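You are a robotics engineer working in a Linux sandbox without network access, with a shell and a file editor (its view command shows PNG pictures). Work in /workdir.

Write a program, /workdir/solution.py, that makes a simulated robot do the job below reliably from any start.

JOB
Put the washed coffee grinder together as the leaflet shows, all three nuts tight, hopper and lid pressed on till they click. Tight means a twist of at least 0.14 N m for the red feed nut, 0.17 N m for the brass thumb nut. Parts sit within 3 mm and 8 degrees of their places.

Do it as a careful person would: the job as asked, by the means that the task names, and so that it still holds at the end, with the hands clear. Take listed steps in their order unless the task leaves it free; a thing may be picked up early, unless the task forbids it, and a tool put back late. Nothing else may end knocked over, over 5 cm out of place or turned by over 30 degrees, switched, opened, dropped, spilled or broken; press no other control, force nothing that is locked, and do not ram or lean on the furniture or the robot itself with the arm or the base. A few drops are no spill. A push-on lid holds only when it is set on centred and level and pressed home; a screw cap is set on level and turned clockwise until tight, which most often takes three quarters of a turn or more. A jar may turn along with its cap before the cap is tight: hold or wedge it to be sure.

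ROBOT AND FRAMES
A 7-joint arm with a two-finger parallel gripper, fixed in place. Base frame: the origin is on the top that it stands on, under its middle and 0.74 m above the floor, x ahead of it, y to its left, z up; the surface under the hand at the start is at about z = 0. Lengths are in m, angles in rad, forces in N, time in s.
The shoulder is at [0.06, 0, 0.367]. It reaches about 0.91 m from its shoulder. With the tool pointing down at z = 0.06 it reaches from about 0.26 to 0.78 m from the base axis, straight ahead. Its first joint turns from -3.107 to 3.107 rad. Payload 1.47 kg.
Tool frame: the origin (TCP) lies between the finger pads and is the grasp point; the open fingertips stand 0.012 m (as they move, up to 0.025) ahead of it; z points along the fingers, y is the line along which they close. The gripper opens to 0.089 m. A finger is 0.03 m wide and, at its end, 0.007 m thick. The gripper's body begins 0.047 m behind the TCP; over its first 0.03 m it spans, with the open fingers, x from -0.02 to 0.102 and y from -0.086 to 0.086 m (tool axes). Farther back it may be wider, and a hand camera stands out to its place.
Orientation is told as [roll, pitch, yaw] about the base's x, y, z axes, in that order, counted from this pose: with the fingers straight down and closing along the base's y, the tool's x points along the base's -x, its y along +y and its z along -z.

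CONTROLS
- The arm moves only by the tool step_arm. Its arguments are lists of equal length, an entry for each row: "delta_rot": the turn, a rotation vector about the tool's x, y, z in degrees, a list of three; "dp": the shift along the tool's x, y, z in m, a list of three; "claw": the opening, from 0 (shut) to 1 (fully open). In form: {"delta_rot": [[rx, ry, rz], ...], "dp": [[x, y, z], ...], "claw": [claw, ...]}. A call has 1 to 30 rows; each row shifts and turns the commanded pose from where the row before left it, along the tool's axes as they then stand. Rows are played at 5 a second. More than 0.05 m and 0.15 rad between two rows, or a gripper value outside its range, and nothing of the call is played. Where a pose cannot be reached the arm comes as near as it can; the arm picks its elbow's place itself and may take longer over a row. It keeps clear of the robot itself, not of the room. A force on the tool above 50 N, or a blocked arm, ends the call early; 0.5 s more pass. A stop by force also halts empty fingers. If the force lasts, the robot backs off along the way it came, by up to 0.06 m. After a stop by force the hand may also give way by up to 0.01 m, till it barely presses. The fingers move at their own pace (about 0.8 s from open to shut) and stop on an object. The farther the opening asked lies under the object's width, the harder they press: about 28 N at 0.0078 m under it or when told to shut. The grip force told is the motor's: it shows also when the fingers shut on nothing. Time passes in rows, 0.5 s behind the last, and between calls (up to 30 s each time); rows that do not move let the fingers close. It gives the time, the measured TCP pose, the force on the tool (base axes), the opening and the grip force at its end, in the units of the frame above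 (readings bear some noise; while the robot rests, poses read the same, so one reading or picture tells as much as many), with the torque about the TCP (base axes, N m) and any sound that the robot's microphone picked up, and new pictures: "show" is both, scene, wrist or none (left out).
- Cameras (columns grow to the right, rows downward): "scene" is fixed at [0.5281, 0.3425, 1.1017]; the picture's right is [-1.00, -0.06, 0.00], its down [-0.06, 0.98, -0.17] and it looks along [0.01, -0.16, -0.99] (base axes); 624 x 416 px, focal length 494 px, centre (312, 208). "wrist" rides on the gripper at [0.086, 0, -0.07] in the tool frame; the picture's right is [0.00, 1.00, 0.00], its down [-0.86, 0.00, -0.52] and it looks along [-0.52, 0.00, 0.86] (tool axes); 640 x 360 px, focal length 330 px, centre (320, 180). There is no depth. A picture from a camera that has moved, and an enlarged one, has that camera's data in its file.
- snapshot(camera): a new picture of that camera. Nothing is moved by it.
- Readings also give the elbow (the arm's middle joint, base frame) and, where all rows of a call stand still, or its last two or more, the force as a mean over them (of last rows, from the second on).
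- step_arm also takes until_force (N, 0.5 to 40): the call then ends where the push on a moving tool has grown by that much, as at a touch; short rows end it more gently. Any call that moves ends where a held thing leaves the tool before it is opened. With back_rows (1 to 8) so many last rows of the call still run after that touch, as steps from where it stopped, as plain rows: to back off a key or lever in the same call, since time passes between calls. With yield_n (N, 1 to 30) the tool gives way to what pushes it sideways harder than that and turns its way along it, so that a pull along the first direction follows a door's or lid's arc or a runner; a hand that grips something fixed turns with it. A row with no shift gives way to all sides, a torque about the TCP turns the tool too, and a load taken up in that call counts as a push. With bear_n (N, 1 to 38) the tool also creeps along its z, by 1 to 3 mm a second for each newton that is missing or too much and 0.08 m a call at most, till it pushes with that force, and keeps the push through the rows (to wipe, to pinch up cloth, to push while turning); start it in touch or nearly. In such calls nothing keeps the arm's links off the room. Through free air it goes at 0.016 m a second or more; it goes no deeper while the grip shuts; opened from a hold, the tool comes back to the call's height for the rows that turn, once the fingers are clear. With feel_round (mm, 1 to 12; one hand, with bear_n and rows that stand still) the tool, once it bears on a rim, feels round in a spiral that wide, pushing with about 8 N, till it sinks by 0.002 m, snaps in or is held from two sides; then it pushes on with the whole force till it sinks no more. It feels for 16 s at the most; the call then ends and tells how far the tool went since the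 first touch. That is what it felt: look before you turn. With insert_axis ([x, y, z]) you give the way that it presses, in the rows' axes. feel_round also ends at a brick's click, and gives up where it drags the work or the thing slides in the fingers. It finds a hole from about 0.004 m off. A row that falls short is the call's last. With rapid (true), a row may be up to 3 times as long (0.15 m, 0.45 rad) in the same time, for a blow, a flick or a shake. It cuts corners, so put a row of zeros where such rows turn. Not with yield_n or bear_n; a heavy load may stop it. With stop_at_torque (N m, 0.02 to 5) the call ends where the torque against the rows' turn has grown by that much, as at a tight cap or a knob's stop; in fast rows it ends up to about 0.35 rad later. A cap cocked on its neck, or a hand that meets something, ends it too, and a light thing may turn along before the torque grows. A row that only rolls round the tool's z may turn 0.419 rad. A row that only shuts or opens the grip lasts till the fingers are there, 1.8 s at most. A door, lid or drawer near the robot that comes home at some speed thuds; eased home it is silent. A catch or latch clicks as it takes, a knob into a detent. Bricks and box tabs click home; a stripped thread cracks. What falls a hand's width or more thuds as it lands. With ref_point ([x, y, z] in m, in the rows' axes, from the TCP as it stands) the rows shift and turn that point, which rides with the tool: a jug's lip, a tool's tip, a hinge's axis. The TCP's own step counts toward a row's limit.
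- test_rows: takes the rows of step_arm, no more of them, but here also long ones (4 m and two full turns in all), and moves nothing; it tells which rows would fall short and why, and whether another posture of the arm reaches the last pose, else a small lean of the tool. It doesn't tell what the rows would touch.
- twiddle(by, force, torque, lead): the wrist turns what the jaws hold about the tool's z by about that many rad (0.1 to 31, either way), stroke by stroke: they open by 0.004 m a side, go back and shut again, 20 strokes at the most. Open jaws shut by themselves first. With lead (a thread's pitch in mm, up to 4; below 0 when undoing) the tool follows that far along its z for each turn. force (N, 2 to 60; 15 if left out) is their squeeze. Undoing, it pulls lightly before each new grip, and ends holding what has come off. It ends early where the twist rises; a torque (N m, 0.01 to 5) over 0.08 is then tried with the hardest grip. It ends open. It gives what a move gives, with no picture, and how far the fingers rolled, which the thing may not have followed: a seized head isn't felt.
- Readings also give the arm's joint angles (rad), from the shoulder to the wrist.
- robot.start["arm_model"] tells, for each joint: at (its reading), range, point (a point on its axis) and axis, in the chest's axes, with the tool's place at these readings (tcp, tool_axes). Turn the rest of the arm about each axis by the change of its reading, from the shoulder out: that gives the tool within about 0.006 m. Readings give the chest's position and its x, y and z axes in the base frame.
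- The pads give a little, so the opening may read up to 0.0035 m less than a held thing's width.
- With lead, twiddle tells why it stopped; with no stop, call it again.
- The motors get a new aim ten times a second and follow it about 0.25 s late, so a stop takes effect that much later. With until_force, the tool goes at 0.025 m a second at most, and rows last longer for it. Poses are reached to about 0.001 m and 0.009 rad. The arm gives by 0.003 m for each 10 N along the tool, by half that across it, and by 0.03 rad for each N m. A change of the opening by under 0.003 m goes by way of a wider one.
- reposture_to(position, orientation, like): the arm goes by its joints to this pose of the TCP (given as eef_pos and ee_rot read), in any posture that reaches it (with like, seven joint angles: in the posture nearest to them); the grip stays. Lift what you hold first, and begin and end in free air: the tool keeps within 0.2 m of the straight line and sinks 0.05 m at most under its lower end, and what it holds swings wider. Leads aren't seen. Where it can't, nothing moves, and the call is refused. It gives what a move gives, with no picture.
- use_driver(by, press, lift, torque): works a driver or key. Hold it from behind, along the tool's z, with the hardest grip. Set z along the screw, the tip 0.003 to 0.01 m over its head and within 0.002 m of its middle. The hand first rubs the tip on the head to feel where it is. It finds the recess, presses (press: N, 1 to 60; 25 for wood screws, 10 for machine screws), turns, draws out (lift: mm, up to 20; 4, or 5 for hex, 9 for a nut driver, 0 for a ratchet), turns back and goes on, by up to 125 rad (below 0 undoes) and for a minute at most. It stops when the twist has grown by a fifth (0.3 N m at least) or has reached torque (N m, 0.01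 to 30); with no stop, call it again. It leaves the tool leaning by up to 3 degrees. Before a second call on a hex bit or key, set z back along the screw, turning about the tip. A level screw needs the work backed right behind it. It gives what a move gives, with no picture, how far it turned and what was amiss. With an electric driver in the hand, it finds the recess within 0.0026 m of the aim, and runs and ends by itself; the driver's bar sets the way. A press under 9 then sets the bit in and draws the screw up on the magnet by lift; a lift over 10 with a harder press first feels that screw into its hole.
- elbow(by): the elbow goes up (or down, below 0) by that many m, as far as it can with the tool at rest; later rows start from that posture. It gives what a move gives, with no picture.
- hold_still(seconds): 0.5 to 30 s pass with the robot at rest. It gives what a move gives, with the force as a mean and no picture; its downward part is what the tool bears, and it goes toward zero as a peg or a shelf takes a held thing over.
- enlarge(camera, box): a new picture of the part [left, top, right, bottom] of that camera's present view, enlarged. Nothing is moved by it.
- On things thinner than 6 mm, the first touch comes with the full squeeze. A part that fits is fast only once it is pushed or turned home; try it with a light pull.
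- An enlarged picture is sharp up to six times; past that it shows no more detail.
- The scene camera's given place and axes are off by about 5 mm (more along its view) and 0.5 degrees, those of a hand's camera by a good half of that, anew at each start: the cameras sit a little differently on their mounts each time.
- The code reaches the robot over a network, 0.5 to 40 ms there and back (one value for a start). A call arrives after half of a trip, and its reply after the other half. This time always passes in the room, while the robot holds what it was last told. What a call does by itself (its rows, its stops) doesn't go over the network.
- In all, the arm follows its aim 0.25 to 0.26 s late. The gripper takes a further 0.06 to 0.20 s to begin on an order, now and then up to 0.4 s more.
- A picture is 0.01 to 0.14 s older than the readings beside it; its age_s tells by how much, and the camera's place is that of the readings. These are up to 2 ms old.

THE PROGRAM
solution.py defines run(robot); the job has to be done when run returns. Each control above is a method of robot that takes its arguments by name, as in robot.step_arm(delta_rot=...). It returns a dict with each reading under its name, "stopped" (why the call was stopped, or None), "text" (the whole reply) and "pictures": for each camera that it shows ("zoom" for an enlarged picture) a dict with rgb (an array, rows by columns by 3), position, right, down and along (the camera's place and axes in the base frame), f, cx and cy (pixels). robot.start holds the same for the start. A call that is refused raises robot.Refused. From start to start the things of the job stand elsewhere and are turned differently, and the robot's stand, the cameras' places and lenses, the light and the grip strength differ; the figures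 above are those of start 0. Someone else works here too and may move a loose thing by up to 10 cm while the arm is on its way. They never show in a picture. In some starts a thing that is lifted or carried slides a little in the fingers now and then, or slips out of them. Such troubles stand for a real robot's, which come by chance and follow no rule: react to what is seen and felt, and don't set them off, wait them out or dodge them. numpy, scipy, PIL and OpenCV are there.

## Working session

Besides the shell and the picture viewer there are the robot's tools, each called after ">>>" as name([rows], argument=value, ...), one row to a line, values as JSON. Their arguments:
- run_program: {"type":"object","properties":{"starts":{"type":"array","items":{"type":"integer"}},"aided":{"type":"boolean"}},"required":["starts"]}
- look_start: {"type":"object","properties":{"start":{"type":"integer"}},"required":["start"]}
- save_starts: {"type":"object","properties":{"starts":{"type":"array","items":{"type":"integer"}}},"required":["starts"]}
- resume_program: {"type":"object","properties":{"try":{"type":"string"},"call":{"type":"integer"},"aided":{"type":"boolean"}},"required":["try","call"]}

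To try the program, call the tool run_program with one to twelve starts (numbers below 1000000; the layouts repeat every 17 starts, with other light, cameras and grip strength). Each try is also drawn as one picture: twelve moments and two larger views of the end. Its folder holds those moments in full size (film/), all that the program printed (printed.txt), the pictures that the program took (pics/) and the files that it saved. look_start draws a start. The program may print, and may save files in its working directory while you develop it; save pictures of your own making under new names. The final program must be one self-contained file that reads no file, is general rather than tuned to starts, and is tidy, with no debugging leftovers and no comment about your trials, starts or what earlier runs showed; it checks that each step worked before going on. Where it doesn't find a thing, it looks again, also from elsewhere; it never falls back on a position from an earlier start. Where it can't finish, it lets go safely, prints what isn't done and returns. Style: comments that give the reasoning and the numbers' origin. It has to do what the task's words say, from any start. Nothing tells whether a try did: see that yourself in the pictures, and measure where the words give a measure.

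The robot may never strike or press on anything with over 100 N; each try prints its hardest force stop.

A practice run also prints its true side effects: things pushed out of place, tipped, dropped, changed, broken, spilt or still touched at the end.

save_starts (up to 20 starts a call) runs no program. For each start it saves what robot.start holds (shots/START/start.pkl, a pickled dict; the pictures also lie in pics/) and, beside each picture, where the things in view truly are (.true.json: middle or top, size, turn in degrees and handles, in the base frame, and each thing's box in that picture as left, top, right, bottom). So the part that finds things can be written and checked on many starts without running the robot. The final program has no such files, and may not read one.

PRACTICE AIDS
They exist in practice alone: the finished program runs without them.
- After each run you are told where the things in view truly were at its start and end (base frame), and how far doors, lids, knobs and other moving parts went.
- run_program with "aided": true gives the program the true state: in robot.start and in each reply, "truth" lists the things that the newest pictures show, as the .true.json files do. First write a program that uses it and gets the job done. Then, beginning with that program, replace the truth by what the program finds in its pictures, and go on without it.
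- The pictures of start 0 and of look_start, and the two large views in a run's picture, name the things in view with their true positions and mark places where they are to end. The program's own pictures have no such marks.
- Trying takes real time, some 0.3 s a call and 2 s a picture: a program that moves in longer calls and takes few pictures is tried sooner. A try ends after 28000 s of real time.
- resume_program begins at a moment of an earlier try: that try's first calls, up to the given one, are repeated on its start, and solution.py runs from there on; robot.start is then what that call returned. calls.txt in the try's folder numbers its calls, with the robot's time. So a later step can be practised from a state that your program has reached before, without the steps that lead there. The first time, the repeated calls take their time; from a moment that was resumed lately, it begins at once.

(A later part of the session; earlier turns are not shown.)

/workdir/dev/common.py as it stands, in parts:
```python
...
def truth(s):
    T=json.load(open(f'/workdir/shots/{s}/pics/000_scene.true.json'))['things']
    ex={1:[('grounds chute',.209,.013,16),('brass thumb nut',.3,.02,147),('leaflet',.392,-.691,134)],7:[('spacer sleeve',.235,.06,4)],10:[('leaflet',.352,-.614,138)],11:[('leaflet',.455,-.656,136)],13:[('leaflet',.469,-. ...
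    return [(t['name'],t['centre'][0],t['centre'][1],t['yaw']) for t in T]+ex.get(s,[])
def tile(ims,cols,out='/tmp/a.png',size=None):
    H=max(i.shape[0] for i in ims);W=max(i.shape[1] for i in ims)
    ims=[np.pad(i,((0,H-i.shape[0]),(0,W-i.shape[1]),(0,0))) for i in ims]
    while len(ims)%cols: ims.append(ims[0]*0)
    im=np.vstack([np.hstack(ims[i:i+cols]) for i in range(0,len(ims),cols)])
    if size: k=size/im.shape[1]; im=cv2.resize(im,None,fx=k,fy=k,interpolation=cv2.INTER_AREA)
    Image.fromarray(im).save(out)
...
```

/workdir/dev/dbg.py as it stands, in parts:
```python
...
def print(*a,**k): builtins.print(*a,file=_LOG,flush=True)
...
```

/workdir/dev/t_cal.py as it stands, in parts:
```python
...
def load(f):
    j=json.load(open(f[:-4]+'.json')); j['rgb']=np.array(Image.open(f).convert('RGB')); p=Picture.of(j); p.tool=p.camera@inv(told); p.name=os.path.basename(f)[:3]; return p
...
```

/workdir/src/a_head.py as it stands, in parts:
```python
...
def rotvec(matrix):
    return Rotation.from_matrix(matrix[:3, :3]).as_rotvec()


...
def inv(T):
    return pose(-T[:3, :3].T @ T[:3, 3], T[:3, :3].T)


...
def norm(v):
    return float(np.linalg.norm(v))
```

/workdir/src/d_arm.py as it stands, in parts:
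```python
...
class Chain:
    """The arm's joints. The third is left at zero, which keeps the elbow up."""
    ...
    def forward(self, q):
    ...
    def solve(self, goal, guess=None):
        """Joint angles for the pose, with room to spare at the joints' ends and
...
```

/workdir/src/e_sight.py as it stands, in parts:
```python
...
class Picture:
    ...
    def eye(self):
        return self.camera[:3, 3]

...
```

```bash
cd /workdir && cat src/k_fit.py dev/dbg.py dev/x_pull.py dev/t_plan.py dev/t_wall.py dev/t_links.py dev/common.py dev/x_null.py
```

```text
# ---------------------------------------------------------------- fitting

PITCH = 1.25  # mm; the threads are M8
THREAD = 7.5 * MM  # how high over its seat a nut rests on its thread's start
TIGHT = 0.22  # N m: the 0.14 and 0.17 asked for, and the wrist's noise of 0.02 on top
SEATED = 2.5 * MM  # the job allows 3 mm
ATTEMPTS = 10
# The holes have some 0.7 mm of play, so rings of tries 0.9 mm apart leave no gap.
ASIDES = [flat(r * MM * np.cos(k * WHOLE / n), r * MM * np.sin(k * WHOLE / n))
          for r, n in ((0.9, 5), (1.8, 9)) for k in range(0, 2 * n, 2)]


class Assembly(Handling):
    """Fits the parts one by one."""

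    def goal_for(self, place, over=0.0):
        """The tool pose that has the held part that high over its place."""
        return shifted(self.base @ place @ inv(self.held.pose), UP * over)

    def placing(self, seat):
        place = self.best_placing(self.held, seat)
        if place is None:
            raise Trouble("it cannot go on from this grip")
        return place

    def bring(self, seat):
        """Brings the held part just over its stud, shaft or socket. Returns its place."""
        kind, arm = self.held.kind, self.arm
        over = max(kind.entry + 0.025, BASE.height + 0.015 - seat[2, 3])
        for _ in range(3):
            place = self.placing(seat)
            self.go(self.goal_for(place, over))
            if self.base_stayed():
                break
        else:
            self.go(self.goal_for(place, over))
        arm.move(self.goal_for(place, kind.entry + 0.025), step=0.02)
        before = self.held.pose
        if not self.look_in_hand():
            raise Trouble("it does not lie in the fingers as it did")
        if not close(before, self.held.pose, 2 * MM, 0.04):
            place = self.placing(seat)
            self.go(self.goal_for(place, kind.entry + 0.025))
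        arm.move(self.goal_for(place, kind.entry + 2 * MM), step=0.01)
        arm.settle(self.goal_for(place, kind.entry + 2 * MM))
        return place

    def slide_on(self, place):
        """Lowers the held part with a light push, to its place, its thread or
        its catch. Where it sticks, it is lifted and tried a little to one side."""
        arm, shape = self.arm, self.held.kind.shape
        line = goal = self.goal_for(place, THREAD * (shape in THREADED))
        asides, lowest = iter(ASIDES), arm.tool[2, 3]
        while True:
            arm.lower(goal[2, 3] - 4 * MM, force=6)
            self.feel_grip()
            z = arm.tool[2, 3]
            if z - goal[2, 3] < SEATED + 1.5 * MM * (shape in CLICKING):
                return
            # Rubbing feels like a touch too: while it gains, it is only straightened up.
            if z > lowest - MM:
                aside = next(asides, None)
                if aside is None:
                    raise Trouble("it sticks %.0f mm short of its place" % ((z - goal[2, 3]) / MM))
                line = self.goal_for(place @ aside)
                arm.move(at_height(arm.aim, z + 2.5 * MM))
            lowest = min(lowest, z)
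            arm.settle(at_height(line, arm.aim[2, 3]))

    def press_home(self):
        """Presses harder and harder till it clicks. The grip bears some 20 N."""
        arm = self.arm
        for force in (10, 14, 17, 20):
            if "snap" not in arm.heard:
                arm.lower(arm.tool[2, 3] - 0.012, force, step=MM)
        if "snap" not in arm.heard:
            raise Trouble("it does not click")

    def see_on_seat(self, kind, place):
        """The pose of the part on its stud, shaft or socket, at whatever height;
        None if it is not there."""
        shape, goal = kind.shape, self.base @ place
        give = [0.5 * MM, 0.5 * MM, 1.5 * MM, 0.01, 0.01, 0.05 * (kind.period > 0)]
        pictures = [self.eyes.hand_view(apply(goal, shape.points))]
        guesses = [shifted(goal, UP * z * MM) for z in (0, 4, 8)]
        T, share = best_fit(shape, guesses, pictures, give, blockers=self.grinder())
        if share < 0.65:
            middle = apply(goal, shape.weight) + UP * kind.entry / 2
            pictures = self.close_ups(middle, max(shape.radius, (kind.entry + shape.height) / 2))
            guesses = [shifted(goal, UP * z) for z in np.arange(0, kind.entry, 3 * MM)]
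            T, share = best_fit(shape, guesses, pictures, give, blockers=self.grinder())
        return T if share > SURE else None

    def confirm(self, kind, place, allowed):
        """Notes the part as fitted if it is seen no higher than allowed over its place."""
        T = self.see_on_seat(kind, place)
        if T is None:
            self.lost[kind] = (self.base @ place)[:3, 3]
            raise Trouble("it is not to be seen on its seat")
        if T[2, 3] - place[2, 3] > allowed:
            self.loose.append(Thing(kind, T))
            raise Trouble("it sits %.0f mm too high" % ((T - place)[2, 3] / MM))
        self.fitted.append(Thing(kind, at_height(place, T[2, 3])))

    def rise_over(self, kind, place):
        """Straight up, till the fingertips are clear of the part and the studs."""
        top = max(place[2, 3] + kind.shape.height + THREAD, BASE.height * (kind.shape is SLEEVE))
        self.arm.move(at_height(self.arm.aim, top + 0.042), step=0.02)

    def put_on(self, kind, seat):
        self.fetch(kind, seat)
        place = self.bring(seat)
        self.arm.heard = ""
        self.slide_on(place)
        if kind.shape in CLICKING:
            self.press_home()
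        self.release(LOOSE)
        self.rise_over(kind, place)
        self.confirm(kind, place, SEATED + THREAD * (kind.shape in THREADED))

    def recover(self, kind, seat):
        """After a trouble: gets the hand clear and empty, and finds what fell."""
        arm, held = self.arm, self.held
        if held is None:
            return
        where = arm.tool @ held.pose
        arm.grip(held.grip.width - SQUEEZE)  # a stop may have halted the fingers
        if arm.width > arm.opening + 3 * MM:
            if apart(where, self.base) < 0.1:
                arm.move(at_height(arm.aim, max(arm.aim[2, 3], 0.2)), step=5 * MM, until_force=15)
            return self.set_down(held.kind.seats[0])
        self.held, self.lost[held.kind] = None, where[:3, 3]
        if held.kind is kind and apart(where, self.base @ seat) < 0.03:
            # It may have fallen into place; only a click would still be missing.
            self.confirm(kind, seat, -1 if kind.shape in CLICKING
                         else SEATED + THREAD * (kind.shape in THREADED))
        else:
            self.look_for(held.kind)

    def screw_down(self, nut):
        """One go at a nut that sits on its thread. Tells whether the twist rose."""
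        arm, grip, seat = self.arm, nut.kind.grips[0], nut.kind.seats[0]
        over_foot = grip.tips + tip_reach(grip.width)
        goal = hand(apply(self.base @ nut.pose, (0, 0, over_foot)), stance(self.base)[0])
        arm.opening = grip.width + SPARE
        self.go(shifted(goal, 0.025 * UP))
        arm.settle(shifted(goal, 0.025 * UP))
        if arm.lower(goal[2, 3], step=4 * MM):
            raise Trouble("the fingers met something on the way down")
        arm.settle(goal)
        joint = arm.joints[6]
        # The hand follows the thread whether the nut does or not, so it ends
        # before the fingertips reach what the nut sits on.
        while (left := arm.tool[2, 3] - (seat[2, 3] + over_foot - 3 * MM)) > 0.3 * MM:
            arm.special("twiddle", by=min(WHOLE * left / MM / PITCH, 30), torque=TIGHT, lead=PITCH)
            if arm.stopped or arm.reply["fingers rolled"] < 1:
                break
        tight = "torque asked for" in arm.stopped
        arm.opening = arm.width
        self.rise_over(nut.kind, nut.pose)
        arm.unwind(joint)
        return tight

    def tighten(self):
        """Screws the last fitted nut down till it is tight on its seat."""
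        for _ in range(4):
            nut = self.fitted[-1]
            seat = at_height(nut.pose, nut.kind.seats[0][2, 3])
            tight = self.screw_down(nut)
            self.fitted.pop()
            self.confirm(nut.kind, seat, SEATED + THREAD)
            if tight and self.fitted[-1].pose[2, 3] - seat[2, 3] < SEATED:
                return
        raise Trouble("it does not get tight on its seat")

    def fit_part(self, kind, seat):
        count = len(self.fitted)
        for attempt in range(ATTEMPTS):
            try:
                if attempt:
                    self.recover(kind, seat)
                if len(self.fitted) == count:
                    self.put_on(kind, seat)
                if kind.shape in THREADED:
                    self.tighten()
                return
            except Trouble as trouble:
                print("%s: %s" % (kind.name, trouble))
        raise Trouble("the %s would not go on" % kind.name)

    def leave(self):
        """Lets go of anything held and takes the hand well clear."""
        if self.held:
            self.recover(self.held.kind, self.held.kind.seats[0])
        self.go(from_stance([stance(self.arm.aim)[0], 0.31, HIGH, 0, 0, 0]))


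def run(robot):
    job = Assembly(robot)
    steps = [(kind, seat) for kind in STEPS for seat in kind.seats]
    try:
        job.unfold()
        job.survey()
        job.calibrate()
        while steps:
            job.fit_part(*steps[0])
            print("fitted: %s" % steps.pop(0)[0].name)
    except Trouble as trouble:
        print("stopped: %s" % trouble)
    try:
        job.leave()
    except Trouble as trouble:
        print("while leaving: %s" % trouble)
    if steps:
        print("not done: %s" % ", ".join(kind.name for kind, _ in steps))
    else:
        print("the grinder is assembled")

# ---- dev only
import pickle,time,os,sys,builtins
_LOG=open('log.txt','w'); _T0=time.time()
def print(*a,**k): builtins.print(*a,file=_LOG,flush=True)
np.set_printoptions(precision=2,suppress=True,linewidth=200)
_fit=fit; _best=best_fit; _N=[0]; _Q=[0]
def P6(T): return '%s r%s'%(T[:3,3]*1e3,np.degrees(rotvec(T)))
def overlay(pic,shape,T,bl,name):
    im=cv2.resize(pic.rgb,None,fx=1.5,fy=1.5,interpolation=cv2.INTER_CUBIC); im=(255*(im/255.)**0.75).astype('u1')
    _,uv,_=pic.trace(T,unblocked_edges(shape,T,pic.eye,[*bl,*pic.in_front]))
    for u in (uv+.5)*1.5-.5: cv2.circle(im,(int(u[0]*16),int(u[1]*16)),12,(0,255,0),-1,cv2.LINE_AA,4)
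    cv2.imwrite(name,im[...,::-1],[1,88])
def _rep(who,shape,T,r,pictures,frame,blockers):
    _N[0]+=1; d=inv(frame if frame is not None else pose(T[:3,3])); D=d@r[0]@inv(T)@inv(d)
    print('   fit%d %s share %.2f delta %s'%(_N[0],who,r[1],P6(D)), 'tilt %.0f'%np.degrees(tilt_of(r[0])) if who=='examine' else '')
    for k,p in enumerate(pictures[-2:] if who in('examine','see_on_seat') else pictures[-1:]): overlay(p,shape,r[0],blockers,'fit%03d%s.jpg'%(_N[0],'b'*k))
def fit(shape,T,pictures,give,frame=None,blockers=(),*a,**k):
    r=_fit(shape,T,pictures,give,frame,blockers,*a,**k)
    who=sys._getframe(1).f_code.co_name
    if who not in('try_kind','find_leaflet','<genexpr>','measure'): _rep(who,shape,T,r,pictures,frame,blockers)
    return r
def best_fit(shape,guesses,pictures,give,**o):
    r=_best(shape,guesses,pictures,give,**o)
    if pictures: _rep(sys._getframe(1).f_code.co_name,shape,guesses[0],r,pictures,o.get('frame'),o.get('blockers',()))
    return r
def st(a,tag=''):
    print('  ',tag,'t%.0f'%a.reply['time_s'],'wall %.0f'%(time.time()-_T0),'#%d'%NCALL[0],'p',a.tool[:3,3]*1e3,'err',(a.tool-a.aim)[:3,3]*1e3,'w %.1f'%(a.width*1e3),'F',np.array(a.reply['force']),'tw %.1f lean %.1f q7 %.1f'%(stance(a.tool)[3],stance(a.tool)[5],a.joints[6]))
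_note=Arm.note
KNOWN={'time_s','eef_pos','ee_rot','force','wrist_torque','width','gripper_force','joint angles','elbow','chest position','chest axes','stopped','text','pictures','truth','arm_model'}
NCALL=[0]
def note(self,r):
    x={k:v for k,v in r.items() if k not in KNOWN and 'mean' not in k and 'joints allow' not in k and 'stopped in' not in k}
    if (r.get('stopped') and 'as much as was asked' not in r['stopped']) or x: print('     > t%.1f'%r['time_s'],'z %.1f'%(r['eef_pos'][2]*1e3),'w %.1f'%(r['width']*1e3),(r.get('stopped') or '').replace('the force on the tool changed by as much as was asked; the commanded pose now lies on the row\'s line, as far along as the tool got','touch'),x or '')
    return _note(self,r)
Arm.note=note
class Counted:
    def __init__(s,r): s._r=r
    def __getattr__(s,n):
        v=getattr(s._r,n)
        if n in('start','Refused'): return v
        def f(**k): NCALL[0]+=1; return v(**k)
        return f
def _wrap(cls,name,after):
    f=getattr(cls,name)
    def g(self,*a,**k):
        r=f(self,*a,**k); after(self,r,*a); return r
    setattr(cls,name,g)
def _part(j,tag):
    a=j.arm; print('   %s t%.0f'%(tag,a.reply['time_s']),P6(inv(j.base)@a.tool@j.held.pose),'F',np.array(a.reply['force']))
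_wrap(Workplace,'survey',lambda j,r:(st(j.arm,'survey'),print('   base',P6(j.base),'parts',len(j.loose))))
_wrap(Workplace,'calibrate',lambda j,r:(st(j.arm,'calibrated'),print('   base',P6(j.base),'mount',P6(inv(j.eyes.told)@j.eyes.mount),j.eyes.scene_error*1e3)))
_wrap(Handling,'pick',lambda j,r,*a:st(j.arm,'picked '+a[0].kind.name))
_wrap(Handling,'set_down',lambda j,r,*a:st(j.arm,'set down tilt %.0f'%np.degrees(tilt_of(j.loose[-1].pose))))
_wrap(Assembly,'bring',lambda j,r,*a:_part(j,'over'))
_wrap(Assembly,'put_on',lambda j,r,*a:st(j.arm,'put on'))
_wrap(Assembly,'tighten',lambda j,r,*a:st(j.arm,'tight'))
_init=Workplace.__init__; JOB=[]
def _i(self,robot): _init(self,Counted(robot)); JOB.append(self)
Workplace.__init__=_i
_wrap(Arm,'lower',lambda a,r,*k:JOB[0].held and JOB[0].base is not None and apart(a.tool,JOB[0].base)<.12 and _part(JOB[0],'lowered'))
_rec=Assembly.recover
def _r(self,*a): st(self.arm,'recover'); return _rec(self,*a)
Assembly.recover=_r
_ph=Assembly.press_home
def _pull(self):
    _ph(self); a=self.arm; z=a.tool[2,3]
    if PULL:
        ok=a.move(at_height(a.aim,z+0.006),0.0005,until_force=3); _part(self,'PULL free=%s dz %.1f'%(ok,(a.tool[2,3]-z)*1e3))
        a.heard=''; a.lower(z-0.004,4,MM); _part(self,'back '+a.heard)
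        if ok: _ph(self)
PULL=False
Assembly.press_home=_pull
PULL=True
import sys; exec(open('/workdir/dev/common.py').read())
for f in ('f_room','h_eyes','i_job','j_build'): exec(open(f'/workdir/src/{f}.py').read())
class R: pass
def world(s):
    r=R(); r.start=pickle.load(open(f'/workdir/shots/{s}/start.pkl','rb')); j=Handling(r)
    tr=truth(s)
    for t in json.load(open(f'/workdir/shots/{s}/pics/000_wrist.true.json'))['things']:
        if not any(n==t['name'] and np.hypot(x-t['centre'][0],y-t['centre'][1])<.03 for n,x,y,_ in tr): tr.append((t['name'],t['centre'][0],t['centre'][1],t['yaw']))
    for n,x,y,yaw in tr:
        T=flat(x,y,np.radians(yaw))
        if n=='leaflet': j.leaflet=T
        elif n=='grinder base': j.base=T@flat(0,.0015)
        else: j.loose.append(Thing([k for k in STEPS if k.name==n][0],T))
    return j
if __name__=='__main__':
  for s in map(int,sys.argv[1:]):
    j=world(s); out=[]; t0=time.time(); n=len(j.loose)
    for kind in STEPS:
        for seat in kind.seats:
            ts=[t for t in j.loose if t.kind is kind]
            if ts:
                t=ts[0]; rr=stance(t.pose@pose(axes=HAND_DOWN))[1]
                r=next(j.grasps(t,seat),None)
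                if r is None: out.append('FAIL '+kind.name+'(r%.2f)'%rr)
                elif r[2]>=0 or stance(r[0])[5]**2>1e-4: out.append('%s%s(r%.2f lean %.1f tw %.1f)'%('RELAY '*(r[2]>=0),kind.name.split()[-1],rr,stance(r[0])[5],stance(r[0])[3]))
                j.loose.remove(t)
            j.fitted.append(Thing(kind,seat))
    print(s,'%.0fs'%(time.time()-t0),', '.join(out),flush=True)
exec(open('/workdir/dev/t_plan.py').read().replace("__name__=='__main__'","False"))
exec(open('/workdir/dev/t_links.py').read().split('data=[]')[0].split('\n',1)[1])
B={1:[(60,65,470,48),(60,0,550,48)],2:[(112,25,660,48),(60,0,600,46)],3:[(112,-70,660,52),(50,-65,690,48),(40,-62,735,46),(35,0,810,44)],4:[(35,0,850,42),(35,-55,910,35),(35,-62,1002,36)],5:[(35,15,1002,54),(-41,0,990,45),(-41,0,1060,42)]}
def ext(C,q,back):
    F=frames(C,q); return max(apply(F[l],np.array(b[:3])*MM)@back+b[3]*MM for l,bs in B.items() for b in bs)
for s in range(17):
    j=world(s); st=pickle.load(open(f'/workdir/shots/{s}/start.pkl','rb'))
    P=mosaic(s)[0] if s in STARTS else Picture.of(st['pictures']['scene'])
    V=TopView(P); hull=cv2.convexHull(cv2.findNonZero(V.table.astype('u1'))); c=V.on_level(cv2.approxPolyDP(hull,4,True)[:,0].astype(float))
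    ly=yaw_of(j.leaflet); E=[]
    for a,b in zip(c,np.roll(c,1,0)):
        d=wrap(np.arctan2(*(b-a)[1::-1])-ly,QUARTER); inside=P.shows(P.pixels((a+b)/2),15)
        if inside: E.append((norm(b-a),d))
    E.sort(reverse=True); W=flat(0,0,ly+E[0][1]); h=apply(inv(W),c); lb=apply(inv(W)@j.leaflet,LEAFLET.points)[:,1].max()
    back=W[:3,1]; C=j.arm.chain; out=[]
    for t in j.loose:
        r=next(j.grasps(t,t.kind.seats[0]),None)
        if r is None: continue
        T=hover_over(r[0]); q=C.solve(T); q2=C.solve(at_height(T,.3)); out.append((max(ext(C,q,back),ext(C,q2,back) if q2 is not None else 0),t.kind.name.split()[-1],stance(T)[0],stance(T)[1]))
    o=max(out)
    print(s,'yaw %.1f'%np.degrees(yaw_of(W)),'edges',[(round(l,2),round(np.degrees(d),1)) for l,d in E[:3]],'back %.3f front %.3f leaf %.3f end %.2f'%(h[:,1].max(),h[:,1].min(),lb,h[:,0].max()),'| arm %.3f %s b%.2f r%.2f'%o,'start %.3f'%ext(C,np.array(st['joint angles']),back),flush=True)
exec(open('/workdir/dev/common.py').read())
def frames(C,q):
    def run(q):
        T=np.eye(4); out=[]
        for p,a,an in zip(C.points,C.axes,q-C.at):
            R=rot(a*an); T=T@pose(p-R@p,R); out.append(T)
        return out
    return [A@inv(B) for A,B in zip(run(q),run(np.zeros(7)))]
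data=[]
for s in range(17):
    st=pickle.load(open(f'/workdir/shots/{s}/start.pkl','rb')); C=Chain(st); P=Picture.of(st['pictures']['scene'])
    data.append((P,frames(C,np.array(st['joint angles']))))
if __name__=='__main__':
  g=np.stack(np.meshgrid(np.arange(-.14,.22,.005),np.arange(-.18,.18,.005),np.arange(.25,1.2,.005),indexing='ij'),-1)
  rows=[]
  for link,(z0,z1) in {1:(.3,.66),2:(.5,.75),3:(.58,.92),4:(.78,1.07),5:(.93,1.12)}.items():
    bad=np.zeros(g.shape[:3]); n=np.zeros(g.shape[:3])
    for P,F in data:
        rgb=blur(P.rgb,.7); ref=np.percentile(rgb.reshape(-1,3),98.5,axis=0); r=rgb/ref
        white=(r.mean(2)>.5)&(np.abs(r[...,0]-r[...,2])<.12*r.mean(2)+.02)
        uv=P.pixels(apply(F[link],g)); ok=P.shows(uv,1); u=np.clip(uv.astype(int),0,P.size-1)
        bad+=ok&~white[u[...,1],u[...,0]]; n+=ok
    keep=(bad<=1)&(n>=5)&(g[...,2]>z0)&(g[...,2]<z1)
    im=np.hstack([keep.sum(1).T[::-1],np.full((190,2),30),keep.sum(0).T[::-1],np.full((190,2),30)]); im=np.dstack([np.clip(im*8,0,255)]*3).astype('u1')
    im=cv2.resize(im,None,fx=3,fy=3,interpolation=cv2.INTER_NEAREST)
    for x in(-.1,0,.1,.2): cv2.line(im,(int((x+.14)*600),0),(int((x+.14)*600),570),(255,0,0) if x==0 else (0,120,0))
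    for y in(-.1,0,.1): cv2.line(im,(222+int((y+.18)*600),0),(222+int((y+.18)*600),570),(255,0,0) if y==0 else (0,120,0))
    for z in np.arange(.3,1.2,.1): cv2.line(im,(0,int((1.2-z)*600)),(444,int((1.2-z)*600)),(0,120,0)); cv2.putText(im,'%.1f'%z,(0,int((1.2-z)*600)),0,.4,(255,255,0))
    rows.append(im)
  tile(rows,5,size=1900)
import sys,pickle,json,glob,time,os
for f in ('a_head','b_shapes','c_parts','d_arm','e_sight','g_scan'): exec(open(f'/workdir/src/{f}.py').read())
from PIL import Image
np.set_printoptions(precision=3,suppress=True,linewidth=200)
def mosaic(s):
    L=pickle.load(open(f'/workdir/runs/008_start{s}/log.pkl','rb'))
    whole=pickle.load(open(f'/workdir/shots/{s}/start.pkl','rb'))['pictures']['scene']
    m=[p['rgb'].astype('f4') for p in L['mosaic']]
    for k in range(9):
        j,i=divmod(k,3); ref=cv2.resize(whole['rgb'],(1872,1248))[416*j:416*j+416,624*i:624*i+624]
        m[k]=m[k]*np.median((ref+1.)/(m[k]+1))
    rgb=np.clip(np.vstack([np.hstack(m[i:i+3]) for i in (0,3,6)]),0,255).astype('u1')
    P=Picture.of(whole); return Picture(rgb,P.camera,P.f*3,(P.centre+.5)*3-.5),[Picture.of(w[2]) for w in L['wrist']]
def truth(s):
    T=json.load(open(f'/workdir/shots/{s}/pics/000_scene.true.json'))['things']
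    ex={1:[('grounds chute',.209,.013,16),('brass thumb nut',.3,.02,147),('leaflet',.392,-.691,134)],7:[('spacer sleeve',.235,.06,4)],10:[('leaflet',.352,-.614,138)],11:[('leaflet',.455,-.656,136)],13:[('leaflet',.469,-.637,141)]}
    return [(t['name'],t['centre'][0],t['centre'][1],t['yaw']) for t in T]+ex.get(s,[])
def tile(ims,cols,out='/tmp/a.png',size=None):
    H=max(i.shape[0] for i in ims);W=max(i.shape[1] for i in ims)
    ims=[np.pad(i,((0,H-i.shape[0]),(0,W-i.shape[1]),(0,0))) for i in ims]
    while len(ims)%cols: ims.append(ims[0]*0)
    im=np.vstack([np.hstack(ims[i:i+cols]) for i in range(0,len(ims),cols)])
    if size: k=size/im.shape[1]; im=cv2.resize(im,None,fx=k,fy=k,interpolation=cv2.INTER_AREA)
    Image.fromarray(im).save(out)
def draw(pic,things,scale=1,gamma=0.75):
    im=cv2.resize(pic.rgb,None,fx=scale,fy=scale,interpolation=cv2.INTER_CUBIC); im=(255*(im/255.)**gamma).astype('u1')
    for shape,T,*bl in things:
        _,uv,_=pic.trace(T,unblocked_edges(shape,T,pic.eye,bl[0] if bl else []))
        for u in (uv+.5)*scale-.5: cv2.circle(im,(int(u[0]*16),int(u[1]*16)),12,(0,255,0),-1,cv2.LINE_AA,4)
    return im
STARTS=(1,2,3,4,7,8,10,11,12,13,14,16)
def run(robot):
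    import pickle
    j=Workplace(robot); a=j.arm; j.unfold(); L=[]
    b0=stance(a.aim)[0]; rng=np.random.default_rng(1)
    def rec(tag,path=()):
        L.append((tag,list(path),a.joints.copy(),a.tool.copy(),a.reply['time_s'])); s=stance(a.tool)
        print(tag,'%.1f'%a.reply['time_s'],np.round(s,2),np.round(a.joints,2),np.round(a.reply['elbow'],3),a.stopped)
    rec('start')
    for k in range(14):
        g=from_stance([rng.uniform(-0.55,0.6),rng.uniform(0.27,0.55),rng.uniform(.22,.3),rng.uniform(-1.6,1.6),0,0])
        p=arc(a.aim,g); a.play(p); rec('move',p)
        if k in(3,8): p=[a.aim]*20; a.play(p); rec('still',p)
        if k in(5,10): a.special('elbow',by=0.1); rec('elbow'); robot.snapshot(camera='scene')
        if k==12:
            ang=Rotation.from_matrix(g[:3,:3]@ZERO_TURN).as_euler('xyz'); a.special('reposture_to',position=g[:3,3].tolist(),orientation=ang.tolist(),like=a.chain.solve(g).tolist()); rec('repost')
    pickle.dump(L,open('null.pkl','wb'))
```

```bash
cd /workdir && export OMP_NUM_THREADS=1 && cat > dev/t_null.py <<'E'
exec(open('/workdir/dev/common.py').read())
for s in (8,4):
    C=Chain(pickle.load(open(f'/workdir/shots/{s}/start.pkl','rb')))
    L=pickle.load(open(f'/workdir/runs/022_start{s}/null.pkl','rb'))
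    for w in (0.3,):
      for (t0,_,q0,T0,_),(tag,path,q1,T1,_) in zip(L,L[1:]):
        if tag!='move': continue
        q=q0.copy()
        for goal in path:
            for _ in range(10):
                T,points,axes=C.forward(q)
                error = np.r_[goal[:3, 3] - T[:3, 3], w * rotvec(goal @ inv(T))]
                if norm(error)<.5e-3: break
                J = np.vstack([np.cross(axes, T[:3, 3] - points).T, w * axes.T])
                q+=np.linalg.solve(J.T @ J + 1e-4 * np.eye(7), J.T @ error)
        print(s,q0[2].round(2),'->',q1[2].round(2),'pred',q[2].round(2),(q-q1))
E
python3 dev/t_null.py; sed -i "s/^for s in range(17):/for s in range(5,17):/; s/^    ly=yaw_of(j.leaflet)/    if j.leaflet is None: j.leaflet=V.find_leaflet()\n    if j.leaflet is None: print(s,'no leaflet'); continue\n    ly=yaw_of(j.leaflet)/" dev/t_wall.py; timeout 500 python3 dev/t_wall.py
```

```text
8 -0.0 -> -0.02 pred -0.03 [ 0.02  -0.005 -0.017  0.006  0.005  0.001  0.003]
8 -0.02 -> -0.16 pred -0.18 [ 0.02   0.003 -0.019 -0.005 -0.01   0.005  0.01 ]
8 -0.16 -> -0.08 pred -0.08 [-0.001 -0.     0.001 -0.001 -0.002  0.004  0.002]
8 -0.08 -> -0.2 pred -0.2 [ 0.007  0.004 -0.006 -0.006 -0.    -0.002 -0.003]
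8 -0.2 -> -0.3 pred -0.31 [ 0.012  0.005 -0.012 -0.004 -0.005  0.002  0.006]
8 -0.3 -> -0.24 pred -0.23 [-0.02   0.002  0.013  0.002  0.01   0.001 -0.018]
8 -0.24 -> 0.0 pred -0.01 [ 0.015 -0.008 -0.011  0.008 -0.002 -0.006  0.   ]
8 0.0 -> -0.49 pred -0.47 [-0.016 -0.014  0.025  0.007 -0.02  -0.004  0.017]
8 -0.49 -> 0.02 pred -0.0 [ 0.025 -0.008 -0.025 -0.001 -0.     0.011 -0.003]
8 0.02 -> -0.33 pred -0.34 [ 0.018 -0.003 -0.012 -0.003 -0.005  0.003  0.003]
8 -0.33 -> 0.03 pred 0.03 [ 0.008 -0.005 -0.005  0.001 -0.004  0.002  0.002]
8 0.03 -> 0.18 pred 0.19 [-0.007 -0.004  0.     0.003  0.011 -0.001 -0.013]
8 0.18 -> -0.21 pred -0.21 [ 0.007 -0.005 -0.007  0.004 -0.005 -0.001  0.005]
8 -0.1 -> -0.18 pred -0.26 [ 0.075  0.004 -0.079  0.002  0.026 -0.002 -0.017]
4 -0.02 -> 0.22 pred 0.23 [-0.012  0.009  0.015 -0.01  -0.015  0.004  0.015]
4 0.22 -> 0.05 pred 0.05 [ 0.001  0.001  0.001  0.001 -0.007 -0.003  0.008]
4 0.05 -> 0.12 pred 0.09 [ 0.014  0.004 -0.024 -0.004 -0.017  0.005  0.01 ]
4 0.12 -> 0.05 pred 0.07 [-0.024  0.002  0.019 -0.002 -0.005 -0.001  0.   ]
4 0.05 -> -0.07 pred -0.07 [-0.003 -0.002 -0.002 -0.001 -0.002  0.002 -0.003]
4 -0.07 -> -0.0 pred 0.0 [-0.01  -0.001  0.004  0.003  0.    -0.    -0.007]
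4 -0.0 -> 0.25 pred 0.26 [-0.009  0.002  0.008 -0.    -0.006 -0.005  0.004]
4 0.25 -> -0.24 pred -0.23 [-0.004  0.     0.004 -0.    -0.006 -0.001  0.01 ]
4 -0.24 -> 0.24 pred 0.25 [-0.009 -0.002  0.007  0.002 -0.001 -0.004  0.005]
4 0.24 -> -0.14 pred -0.12 [-0.016 -0.001  0.018 -0.004 -0.003  0.007  0.002]
4 -0.14 -> 0.2 pred 0.21 [-0.011 -0.002  0.01   0.002 -0.001 -0.002  0.004]
4 0.2 -> 0.34 pred 0.35 [-0.019  0.007  0.017 -0.009  0.002  0.008  0.002]
4 0.34 -> -0.07 pred -0.05 [-0.009 -0.005  0.014  0.001 -0.009  0.005  0.013]
4 -0.07 -> -0.23 pred -0.22 [-0.011 -0.006  0.011  0.006 -0.004 -0.005 -0.   ]
5 yaw 135.2 edges [(1.07, np.float64(-0.8)), (0.86, np.float64(-0.8)), (0.58, np.float64(-1.0))] back 0.270 front -0.411 leaf 0.210 end 0.14 | arm 0.207 nut b0.89 r0.21 start 0.045
6 yaw -90.0 edges [(1.19, np.float64(16.8)), (1.05, np.float64(16.9)), (0.69, np.float64(16.8))] back 0.418 front -0.272 leaf 0.017 end 0.99 | arm 0.418 nut b-0.67 r0.40 start 0.365
7 yaw 134.7 edges [(0.82, np.float64(-3.1)), (0.52, np.float64(-3.4)), (0.51, np.float64(6.3))] back 0.412 front -0.281 leaf 0.367 end 0.08 | arm 0.207 hopper b-1.17 r0.50 start 0.193
8 yaw 135.1 edges [(1.19, np.float64(-3.6)), (0.68, np.float64(-3.4)), (0.66, np.float64(-3.0))] back 0.229 front -0.461 leaf 0.180 end 0.19 | arm 0.189 hopper b0.63 r0.25 start -0.025
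9 yaw 135.0 edges [(1.19, np.float64(0.5)), (0.78, np.float64(0.5)), (0.67, np.float64(0.7))] back 0.227 front -0.462 leaf 0.157 end 0.23 | arm 0.213 ring b0.57 r0.21 start 0.090
10 yaw 135.2 edges [(0.91, np.float64(-2.8)), (0.82, np.float64(-2.8)), (0.7, np.float64(-2.7))] back 0.343 front -0.358 leaf 0.294 end -0.01 | arm 0.211 chute b0.24 r0.21 start 0.118
11 yaw 135.5 edges [(1.16, np.float64(-0.5)), (0.66, np.float64(-0.6)), (0.59, np.float64(32.1))] back 0.291 front -0.403 leaf 0.247 end 0.08 | arm 0.170 lid b0.21 r0.27 start 0.063
12 no leaflet
13 yaw 134.9 edges [(1.19, np.float64(-6.1)), (0.68, np.float64(-6.3)), (0.6, np.float64(-6.3))] back 0.288 front -0.413 leaf 0.235 end 0.12 | arm 0.216 hopper b0.69 r0.20 start 0.187
14 yaw 134.8 edges [(1.2, np.float64(3.2)), (0.89, np.float64(3.1)), (0.66, np.float64(3.6))] back 0.348 front -0.355 leaf 0.299 end 0.10 | arm 0.203 hopper b0.72 r0.20 start 0.172
15 yaw 135.4 edges [(1.14, np.float64(-5.9)), (0.68, np.float64(-5.7)), (0.6, np.float64(-5.7))] back 0.291 front -0.400 leaf 0.242 end 0.14 | arm 0.182 lid b0.04 r0.18 start 0.074
16 yaw 179.8 edges [(1.07, np.float64(-0.7)), (0.96, np.float64(-0.6)), (0.61, np.float64(-0.6))] back 0.329 front -0.364 leaf 0.330 end 0.11 | arm 0.211 lid b0.57 r0.18 start 0.078
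```

```bash
cd /workdir && export OMP_NUM_THREADS=1 && python3 - <<'E'
exec(open('/workdir/dev/common.py').read())
ims=[]
for s in (0,2,4,5,6,8,9,12,16):
    im=np.array(Image.open(f'shots/{s}/pics/000_scene.png').convert('RGB')).copy()
    cv2.putText(im,str(s),(10,30),0,1,(255,255,0),2); ims.append(im)
    print(s,[(n,round(x,2),round(y,2),round(w)) for n,x,y,w in truth(s) if n in('leaflet','grinder base')])
tile(ims,3,size=1800)
E
```

```text
0 [('grinder base', 0.37, 0.08, 91), ('leaflet', 0.73, -0.21, -176)]
2 [('grinder base', 0.34, -0.27, 42), ('leaflet', 0.5, -0.57, 118)]
4 [('grinder base', 0.34, -0.09, 104), ('leaflet', 0.38, -0.5, 132)]
5 [('grinder base', 0.4, -0.27, 137)]
6 [('grinder base', 0.15, -0.4, 88)]
8 [('grinder base', 0.4, -0.18, 103)]
9 [('grinder base', 0.36, -0.13, -71)]
12 [('grinder base', 0.38, -0.12, -48)]
16 [('grinder base', 0.5, 0.12, -177)]
```

View /tmp/a.png

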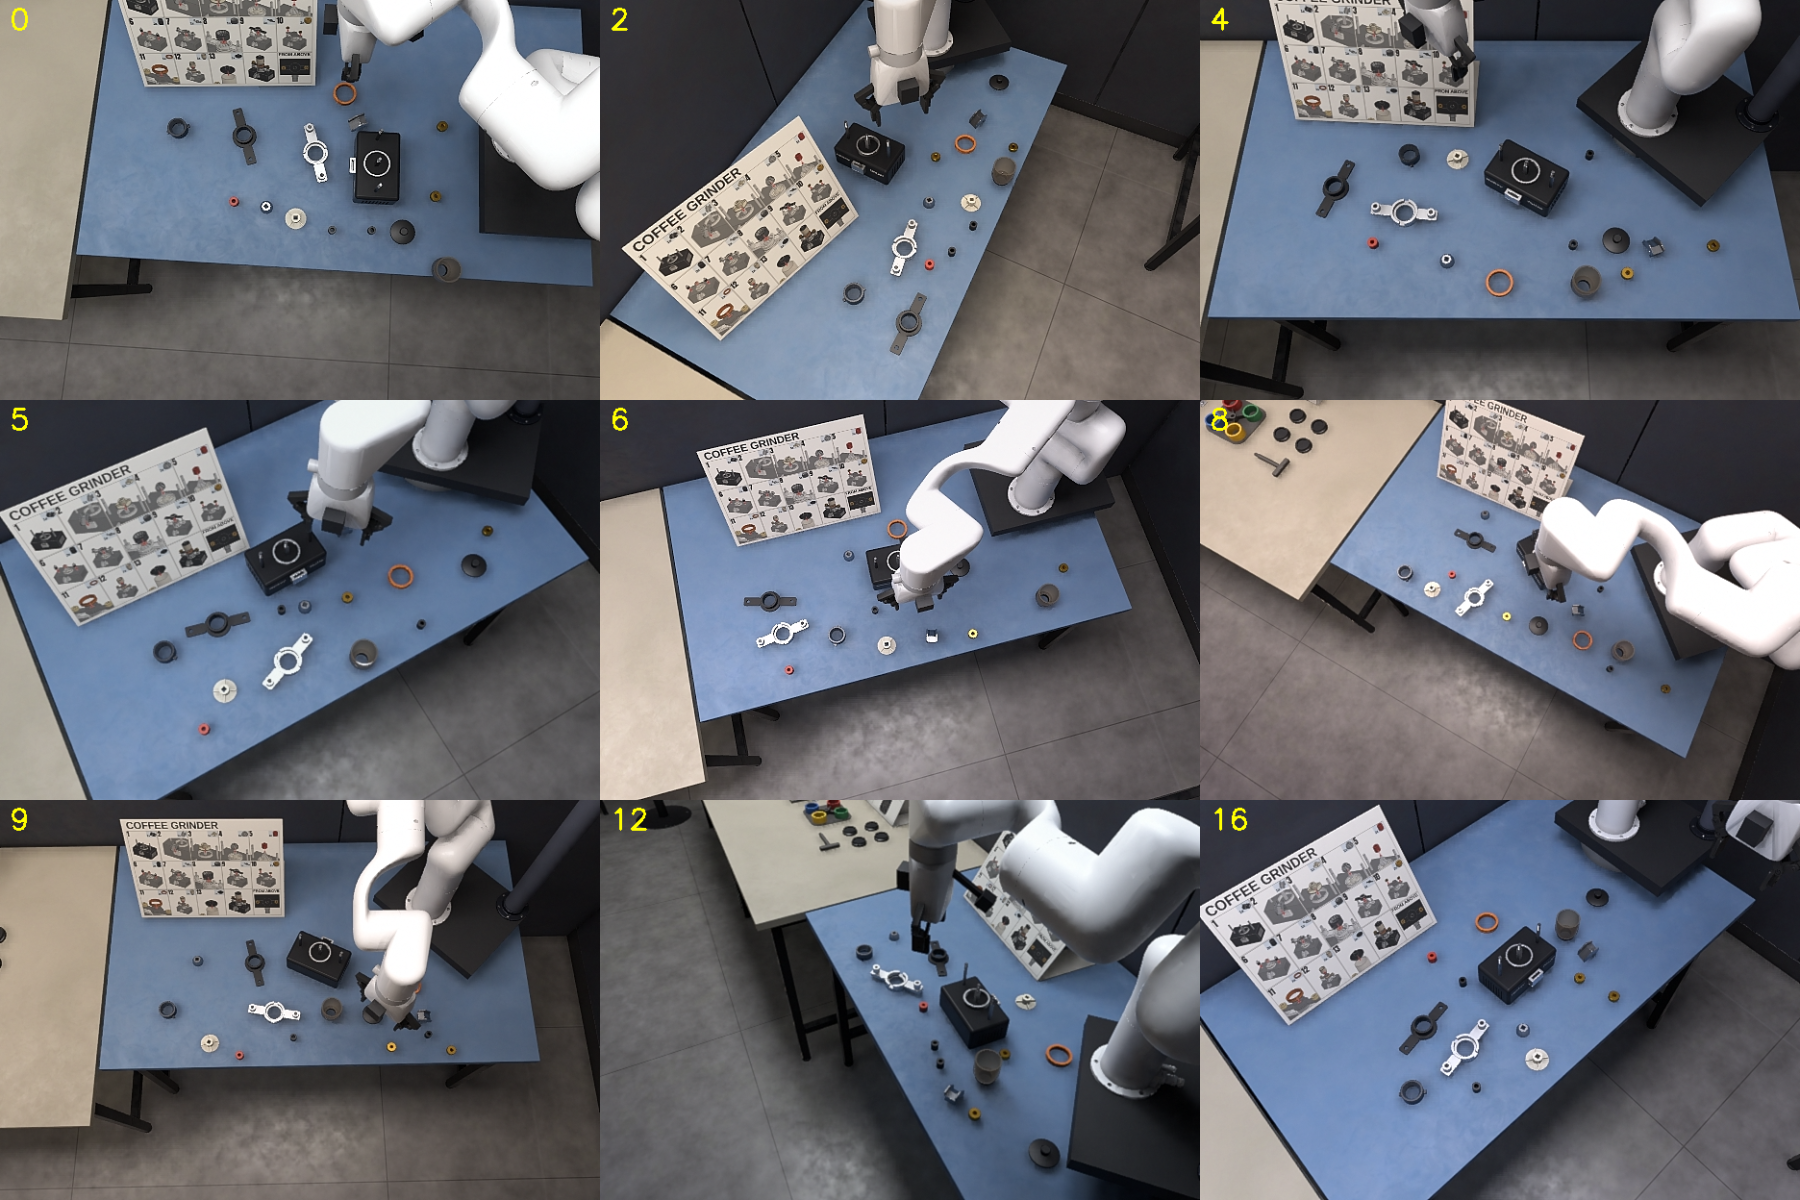

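```bash
cd /workdir && grep -n -v "fit_mount\|hardest press\|stops so far" runs/020_start8/log.txt | cut -c1-150 | sed -n '8,50p'; echo ......; grep -n -v "fit_mount\|hardest press\|stops so far" runs/020_start12/log.txt | cut -c1-170 | tail -32 | head -16; echo .....;  grep -n -B6 -m2 "not to be seen near" runs/020_start0/log.txt | cut -c1-170
```

```text
16:   set down tilt 0 t91 wall 154 #62 p [ 248.5 -235.9  137. ] err [-0.9 -1.8  0.3] w 38.9 F [ 0.1 -0.2 -0.3] tw 1.5 lean 0.0 q7 -1.3
17:   fit11 measure share 0.45 delta [-0.01  0.01 -0.  ] r[0.   0.   0.16] 
18:grounds chute: it is no longer where it was
19:   recover t100 wall 166 #68 p [ 249.5 -238.6  137.1] err [-0.9  0.9  0. ] w 38.9 F [ 0.4 -0.6  0.6] tw -1.6 lean 0.0 q7 1.7
21:grounds chute: the hand did not get there: stopped in row 14: the arm was blocked (forearm on something outside); the commanded pose is now the mea
22:   recover t114 wall 184 #74 p [ 241.4 -238.1  135.9] err [0. 0. 0.] w 38.9 F [-0.2  0.6 -0.6] tw 1.4 lean 0.3 q7 -1.3
29:   fit12 examine share 0.86 delta [-0.27  0.17 -0.55] r[-0.45 -0.13  0.31] tilt 0
33:   fit13 measure share 0.93 delta [0.03 0.03 0.  ] r[0.   0.   0.02] 
43:   picked grounds chute t154 wall 225 #101 p [ 248.7 -233.9  137.2] err [-0.54  1.87  0.41] w 28.2 F [-0.1  0.8 -0.3] tw -1.6 lean 0.0 q7 1.6
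46:   fit14 fit_base share 0.70 delta [ 1.14  0.44 -0.  ] r[-0.   0.  -0.2] 
49:   fit15 look_in_hand share 0.67 delta [-0.27 -0.05  0.38] r[-0.02  0.11  0.32] 
52:   over t165 [ -0.14 -66.18  58.92] r[-0.22  0.02 -0.15] F [0.2 0.1 0.4]
54:   lowered t168 [  0.26 -66.59  41.62] r[-0.11  0.02 -0.21] F [ 1.1 -0.4  1. ]
60:   lowered t172 [  0.08 -66.54  41.62] r[-0.22  0.02 -0.04] F [ 2.5  2.4 -0.8]
67:   lowered t177 [  0.68 -66.14  41.83] r[ 0.29 -0.09 -0.1 ] F [ 3.  -0.6 -1.3]
74:   lowered t182 [ -0.04 -65.78  41.63] r[ 0.12 -0.2   0.08] F [ 1.5 -0.5  0.9]
79:   lowered t186 [  0.06 -66.57  41.72] r[-0.11  0.14 -0.04] F [-1.2 -0.8  0.1]
86:   lowered t191 [ -0.1  -65.91  41.72] r[-0.17 -0.09 -0.04] F [2.7 2.1 0.3]
93:   lowered t196 [ -0.25 -66.25  41.63] r[ 0.29  0.03 -0.21] F [-2.   2.4  1.4]
100:   lowered t201 [  0.62 -66.06  41.92] r[-0.4   0.42  0.08] F [ 1.3 -3.4  0. ]
107:   lowered t206 [  0.78 -65.71  41.52] r[-0.11  0.14  0.08] F [ 0.1 -1.8  0.7]
114:   lowered t211 [  0.13 -65.75  41.53] r[ 0.06 -0.26 -0.15] F [1.1 0.8 0.6]
121:   lowered t216 [ -0.25 -66.85  41.83] r[ 0.06  0.02 -0.21] F [-0.3  1.6  0.6]
128:   lowered t221 [  0.79 -66.69  41.33] r[ 0.18  0.03 -0.04] F [-3.1 -1.   0.2]
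135:   lowered t226 [  0.93 -66.43  41.62] r[-0.22  0.02  0.19] F [ 0.1 -0.5 -0.6]
142:   lowered t231 [ -0.1  -65.96  41.62] r[-0.22 -0.09  0.08] F [ 0.   1.8 -0.2]
149:   lowered t236 [  0.   -66.17  41.53] r[ 0.06 -0.09 -0.04] F [-1.1  1.5  0.9]
156:   lowered t241 [  0.21 -66.76  41.43] r[ 0.41 -0.09 -0.1 ] F [-3.5 -0.8  1.3]
157:grounds chute: it sticks 3 mm short of its place
158:   recover t241 wall 326 #197 p [ 464.  -169.    87.3] err [-1.73 -1.22  0.  ] w 28.2 F [-3.5 -0.8  1.3] tw 0.6 lean -0.0 q7 -0.5
162:   fit16 look_in_hand share 0.65 delta [ 0.91 -0.06  0.98] r[-0.08 -0.13  0.21] 
163:   fit17 look_in_hand share 0.94 delta [0.18 0.02 2.99] r[-0.13  0.48 -0.25] 
164:   fit18 look_in_hand share 0.93 delta [-0.75 -0.   -0.18] r[-0.05  1.76 -0.04] 
169:   set down tilt 0 t261 wall 349 #206 p [ 253.9 -237.7  146.4] err [-1.2  2.5 -0.5] w 39.4 F [0.2 0.  0.7] tw 0.0 lean -0.0 q7 0.0
173:   fit19 measure share 0.38 delta [ 0.22 -0.24 -0.  ] r[0.   0.   0.05] 
174:grounds chute: it is no longer where it was
175:   recover t265 wall 355 #212 p [ 250.8 -236.   135.9] err [ 0.  -0.1  0.1] w 39.4 F [ 0.1  0.2 -0.8] tw 0.0 lean 0.0 q7 0.0
182:   fit20 examine share 0.86 delta [ 2.78  2.69 -0.48] r[ 0.29 -0.59  3.69] tilt 1
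186:   fit21 measure share 0.36 delta [ 0.22 -0.38  0.  ] r[-0.    0.    0.37] 
187:grounds chute: it is no longer where it was
188:   recover t288 wall 392 #230 p [ 252.3 -238.3  136.5] err [-0.96 -0.06 -0.29] w 39.4 F [0.8 0.4 0.6] tw 0.0 lean 0.0 q7 0.0
195:   fit22 examine share 0.92 delta [ 6.36 -0.46 -0.31] r[   0.39    0.38 -177.08] tilt 0
199:   fit23 measure share 0.32 delta [ 0.1  -0.09 -0.  ] r[ 0.  0. -0.] 
......
108:   recover t625 wall 896 #383 p [281.1 -24.1 123.6] err [-0.28  0.15  0.22] w 24.2 F [ 0.3 -1.1  0.1] tw -1.2 lean 0.2 q7 1.8
109:   fit47 look_in_hand share 0.95 delta [-0.92  0.08  0.4 ] r[-0.03  0.59 -0.  ] 
110:brass thumb nut: there is no free spot to set it on
111:   recover t628 wall 951 #386 p [281.3 -24.2 123.5] err [-0.08  0.05  0.12] w 24.2 F [ 0.6 -0.1 -0.1] tw -1.2 lean 0.2 q7 1.9
112:   fit48 look_in_hand share 0.94 delta [-0.16 -0.01  0.12] r[-0.04  0.2  -0.  ] 
113:brass thumb nut: there is no free spot to set it on
114:   recover t661 wall 1028 #389 p [281.3 -24.2 123.5] err [-0.08  0.05  0.12] w 24.2 F [-0.3  0.  -1.2] tw -1.2 lean 0.2 q7 1.9
115:   fit49 look_in_hand share 0.95 delta [-0.05 -0.01  0.04] r[-0.02  0.04 -0.  ] 
116:brass thumb nut: there is no free spot to set it on
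117:   recover t693 wall 1119 #392 p [281.3 -24.2 123.5] err [-0.08  0.05  0.12] w 24.2 F [ 0.1 -0.4 -0.8] tw -1.2 lean 0.2 q7 1.9
118:   fit50 look_in_hand share 0.93 delta [-0.05  0.01  0.05] r[-0.02 -0.   -0.  ] 
119:brass thumb nut: there is no free spot to set it on
120:   recover t726 wall 1230 #395 p [281.3 -24.2 123.5] err [-0.08  0.05  0.12] w 24.2 F [-1.   0.3  0.5] tw -1.2 lean 0.2 q7 1.9
121:   fit51 look_in_hand share 0.94 delta [ 0.01 -0.02  0.  ] r[-0.02  0.   -0.  ] 
122:brass thumb nut: there is no free spot to set it on
123:   recover t758 wall 1322 #398 p [281.3 -24.2 123.5] err [-0.08  0.05  0.12] w 24.2 F [0.  0.2 0.1] tw -1.2 lean 0.2 q7 1.9
.....
132-   fit51 see_on_seat share 0.81 delta [-0.23 -0.17  0.35] r[-0.51 -0.16  1.  ] 
133-   put on t739 wall 1038 #499 p [371.   75.  165.2] err [ 0.18 -1.29 -0.1 ] w 51.0 F [ 0.1 -0.1  0.5] tw -0.5 lean 0.4 q7 1.6
134-fitted: ring burr
135-   fit52 measure share 0.77 delta [-0.   -0.01 -0.  ] r[ 0.  0. -0.] 
136-   picked throat plate t758 wall 1057 #514 p [678.3   7.4 125.1] err [-3.01  0.56  2.52] w 43.9 F [-0.7  0.7 -0.4] tw 0.1 lean -0.0 q7 -0.4
137-   fit53 fit_base share 0.60 delta [-0.27 -0.61 -0.  ] r[ 0.   -0.    1.21] 
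138:throat plate: the base is not to be seen near where it was
--
141-   fit55 look_in_hand share 0.53 delta [-0.74  0.01  0.68] r[ 0.06 -0.07 -0.41] 
142-   fit56 look_in_hand share 0.51 delta [-0.03 -0.    0.04] r[ 0.03 -0.02  0.02] 
143-   set down tilt 0 t797 wall 1130 #538 p [596.9  14.3 122.7] err [ 0.5 -0.1 -0.6] w 54.3 F [ 0.  -0.3 -0.3] tw 0.0 lean 0.0 q7 -0.4
144-   fit57 measure share 0.75 delta [-0.01 -0.    0.  ] r[0. 0. 0.] 
145-   picked throat plate t810 wall 1148 #550 p [597.3  12.  122.9] err [ 1.17 -1.78  0.32] w 43.2 F [-0.2 -0.6 -0.3] tw 0.0 lean -0.0 q7 -0.4
146-   fit58 fit_base share 0.54 delta [ 0.22 -0.48 -0.  ] r[ 0.   -0.    1.49] 
147:throat plate: the base is not to be seen near where it was
```

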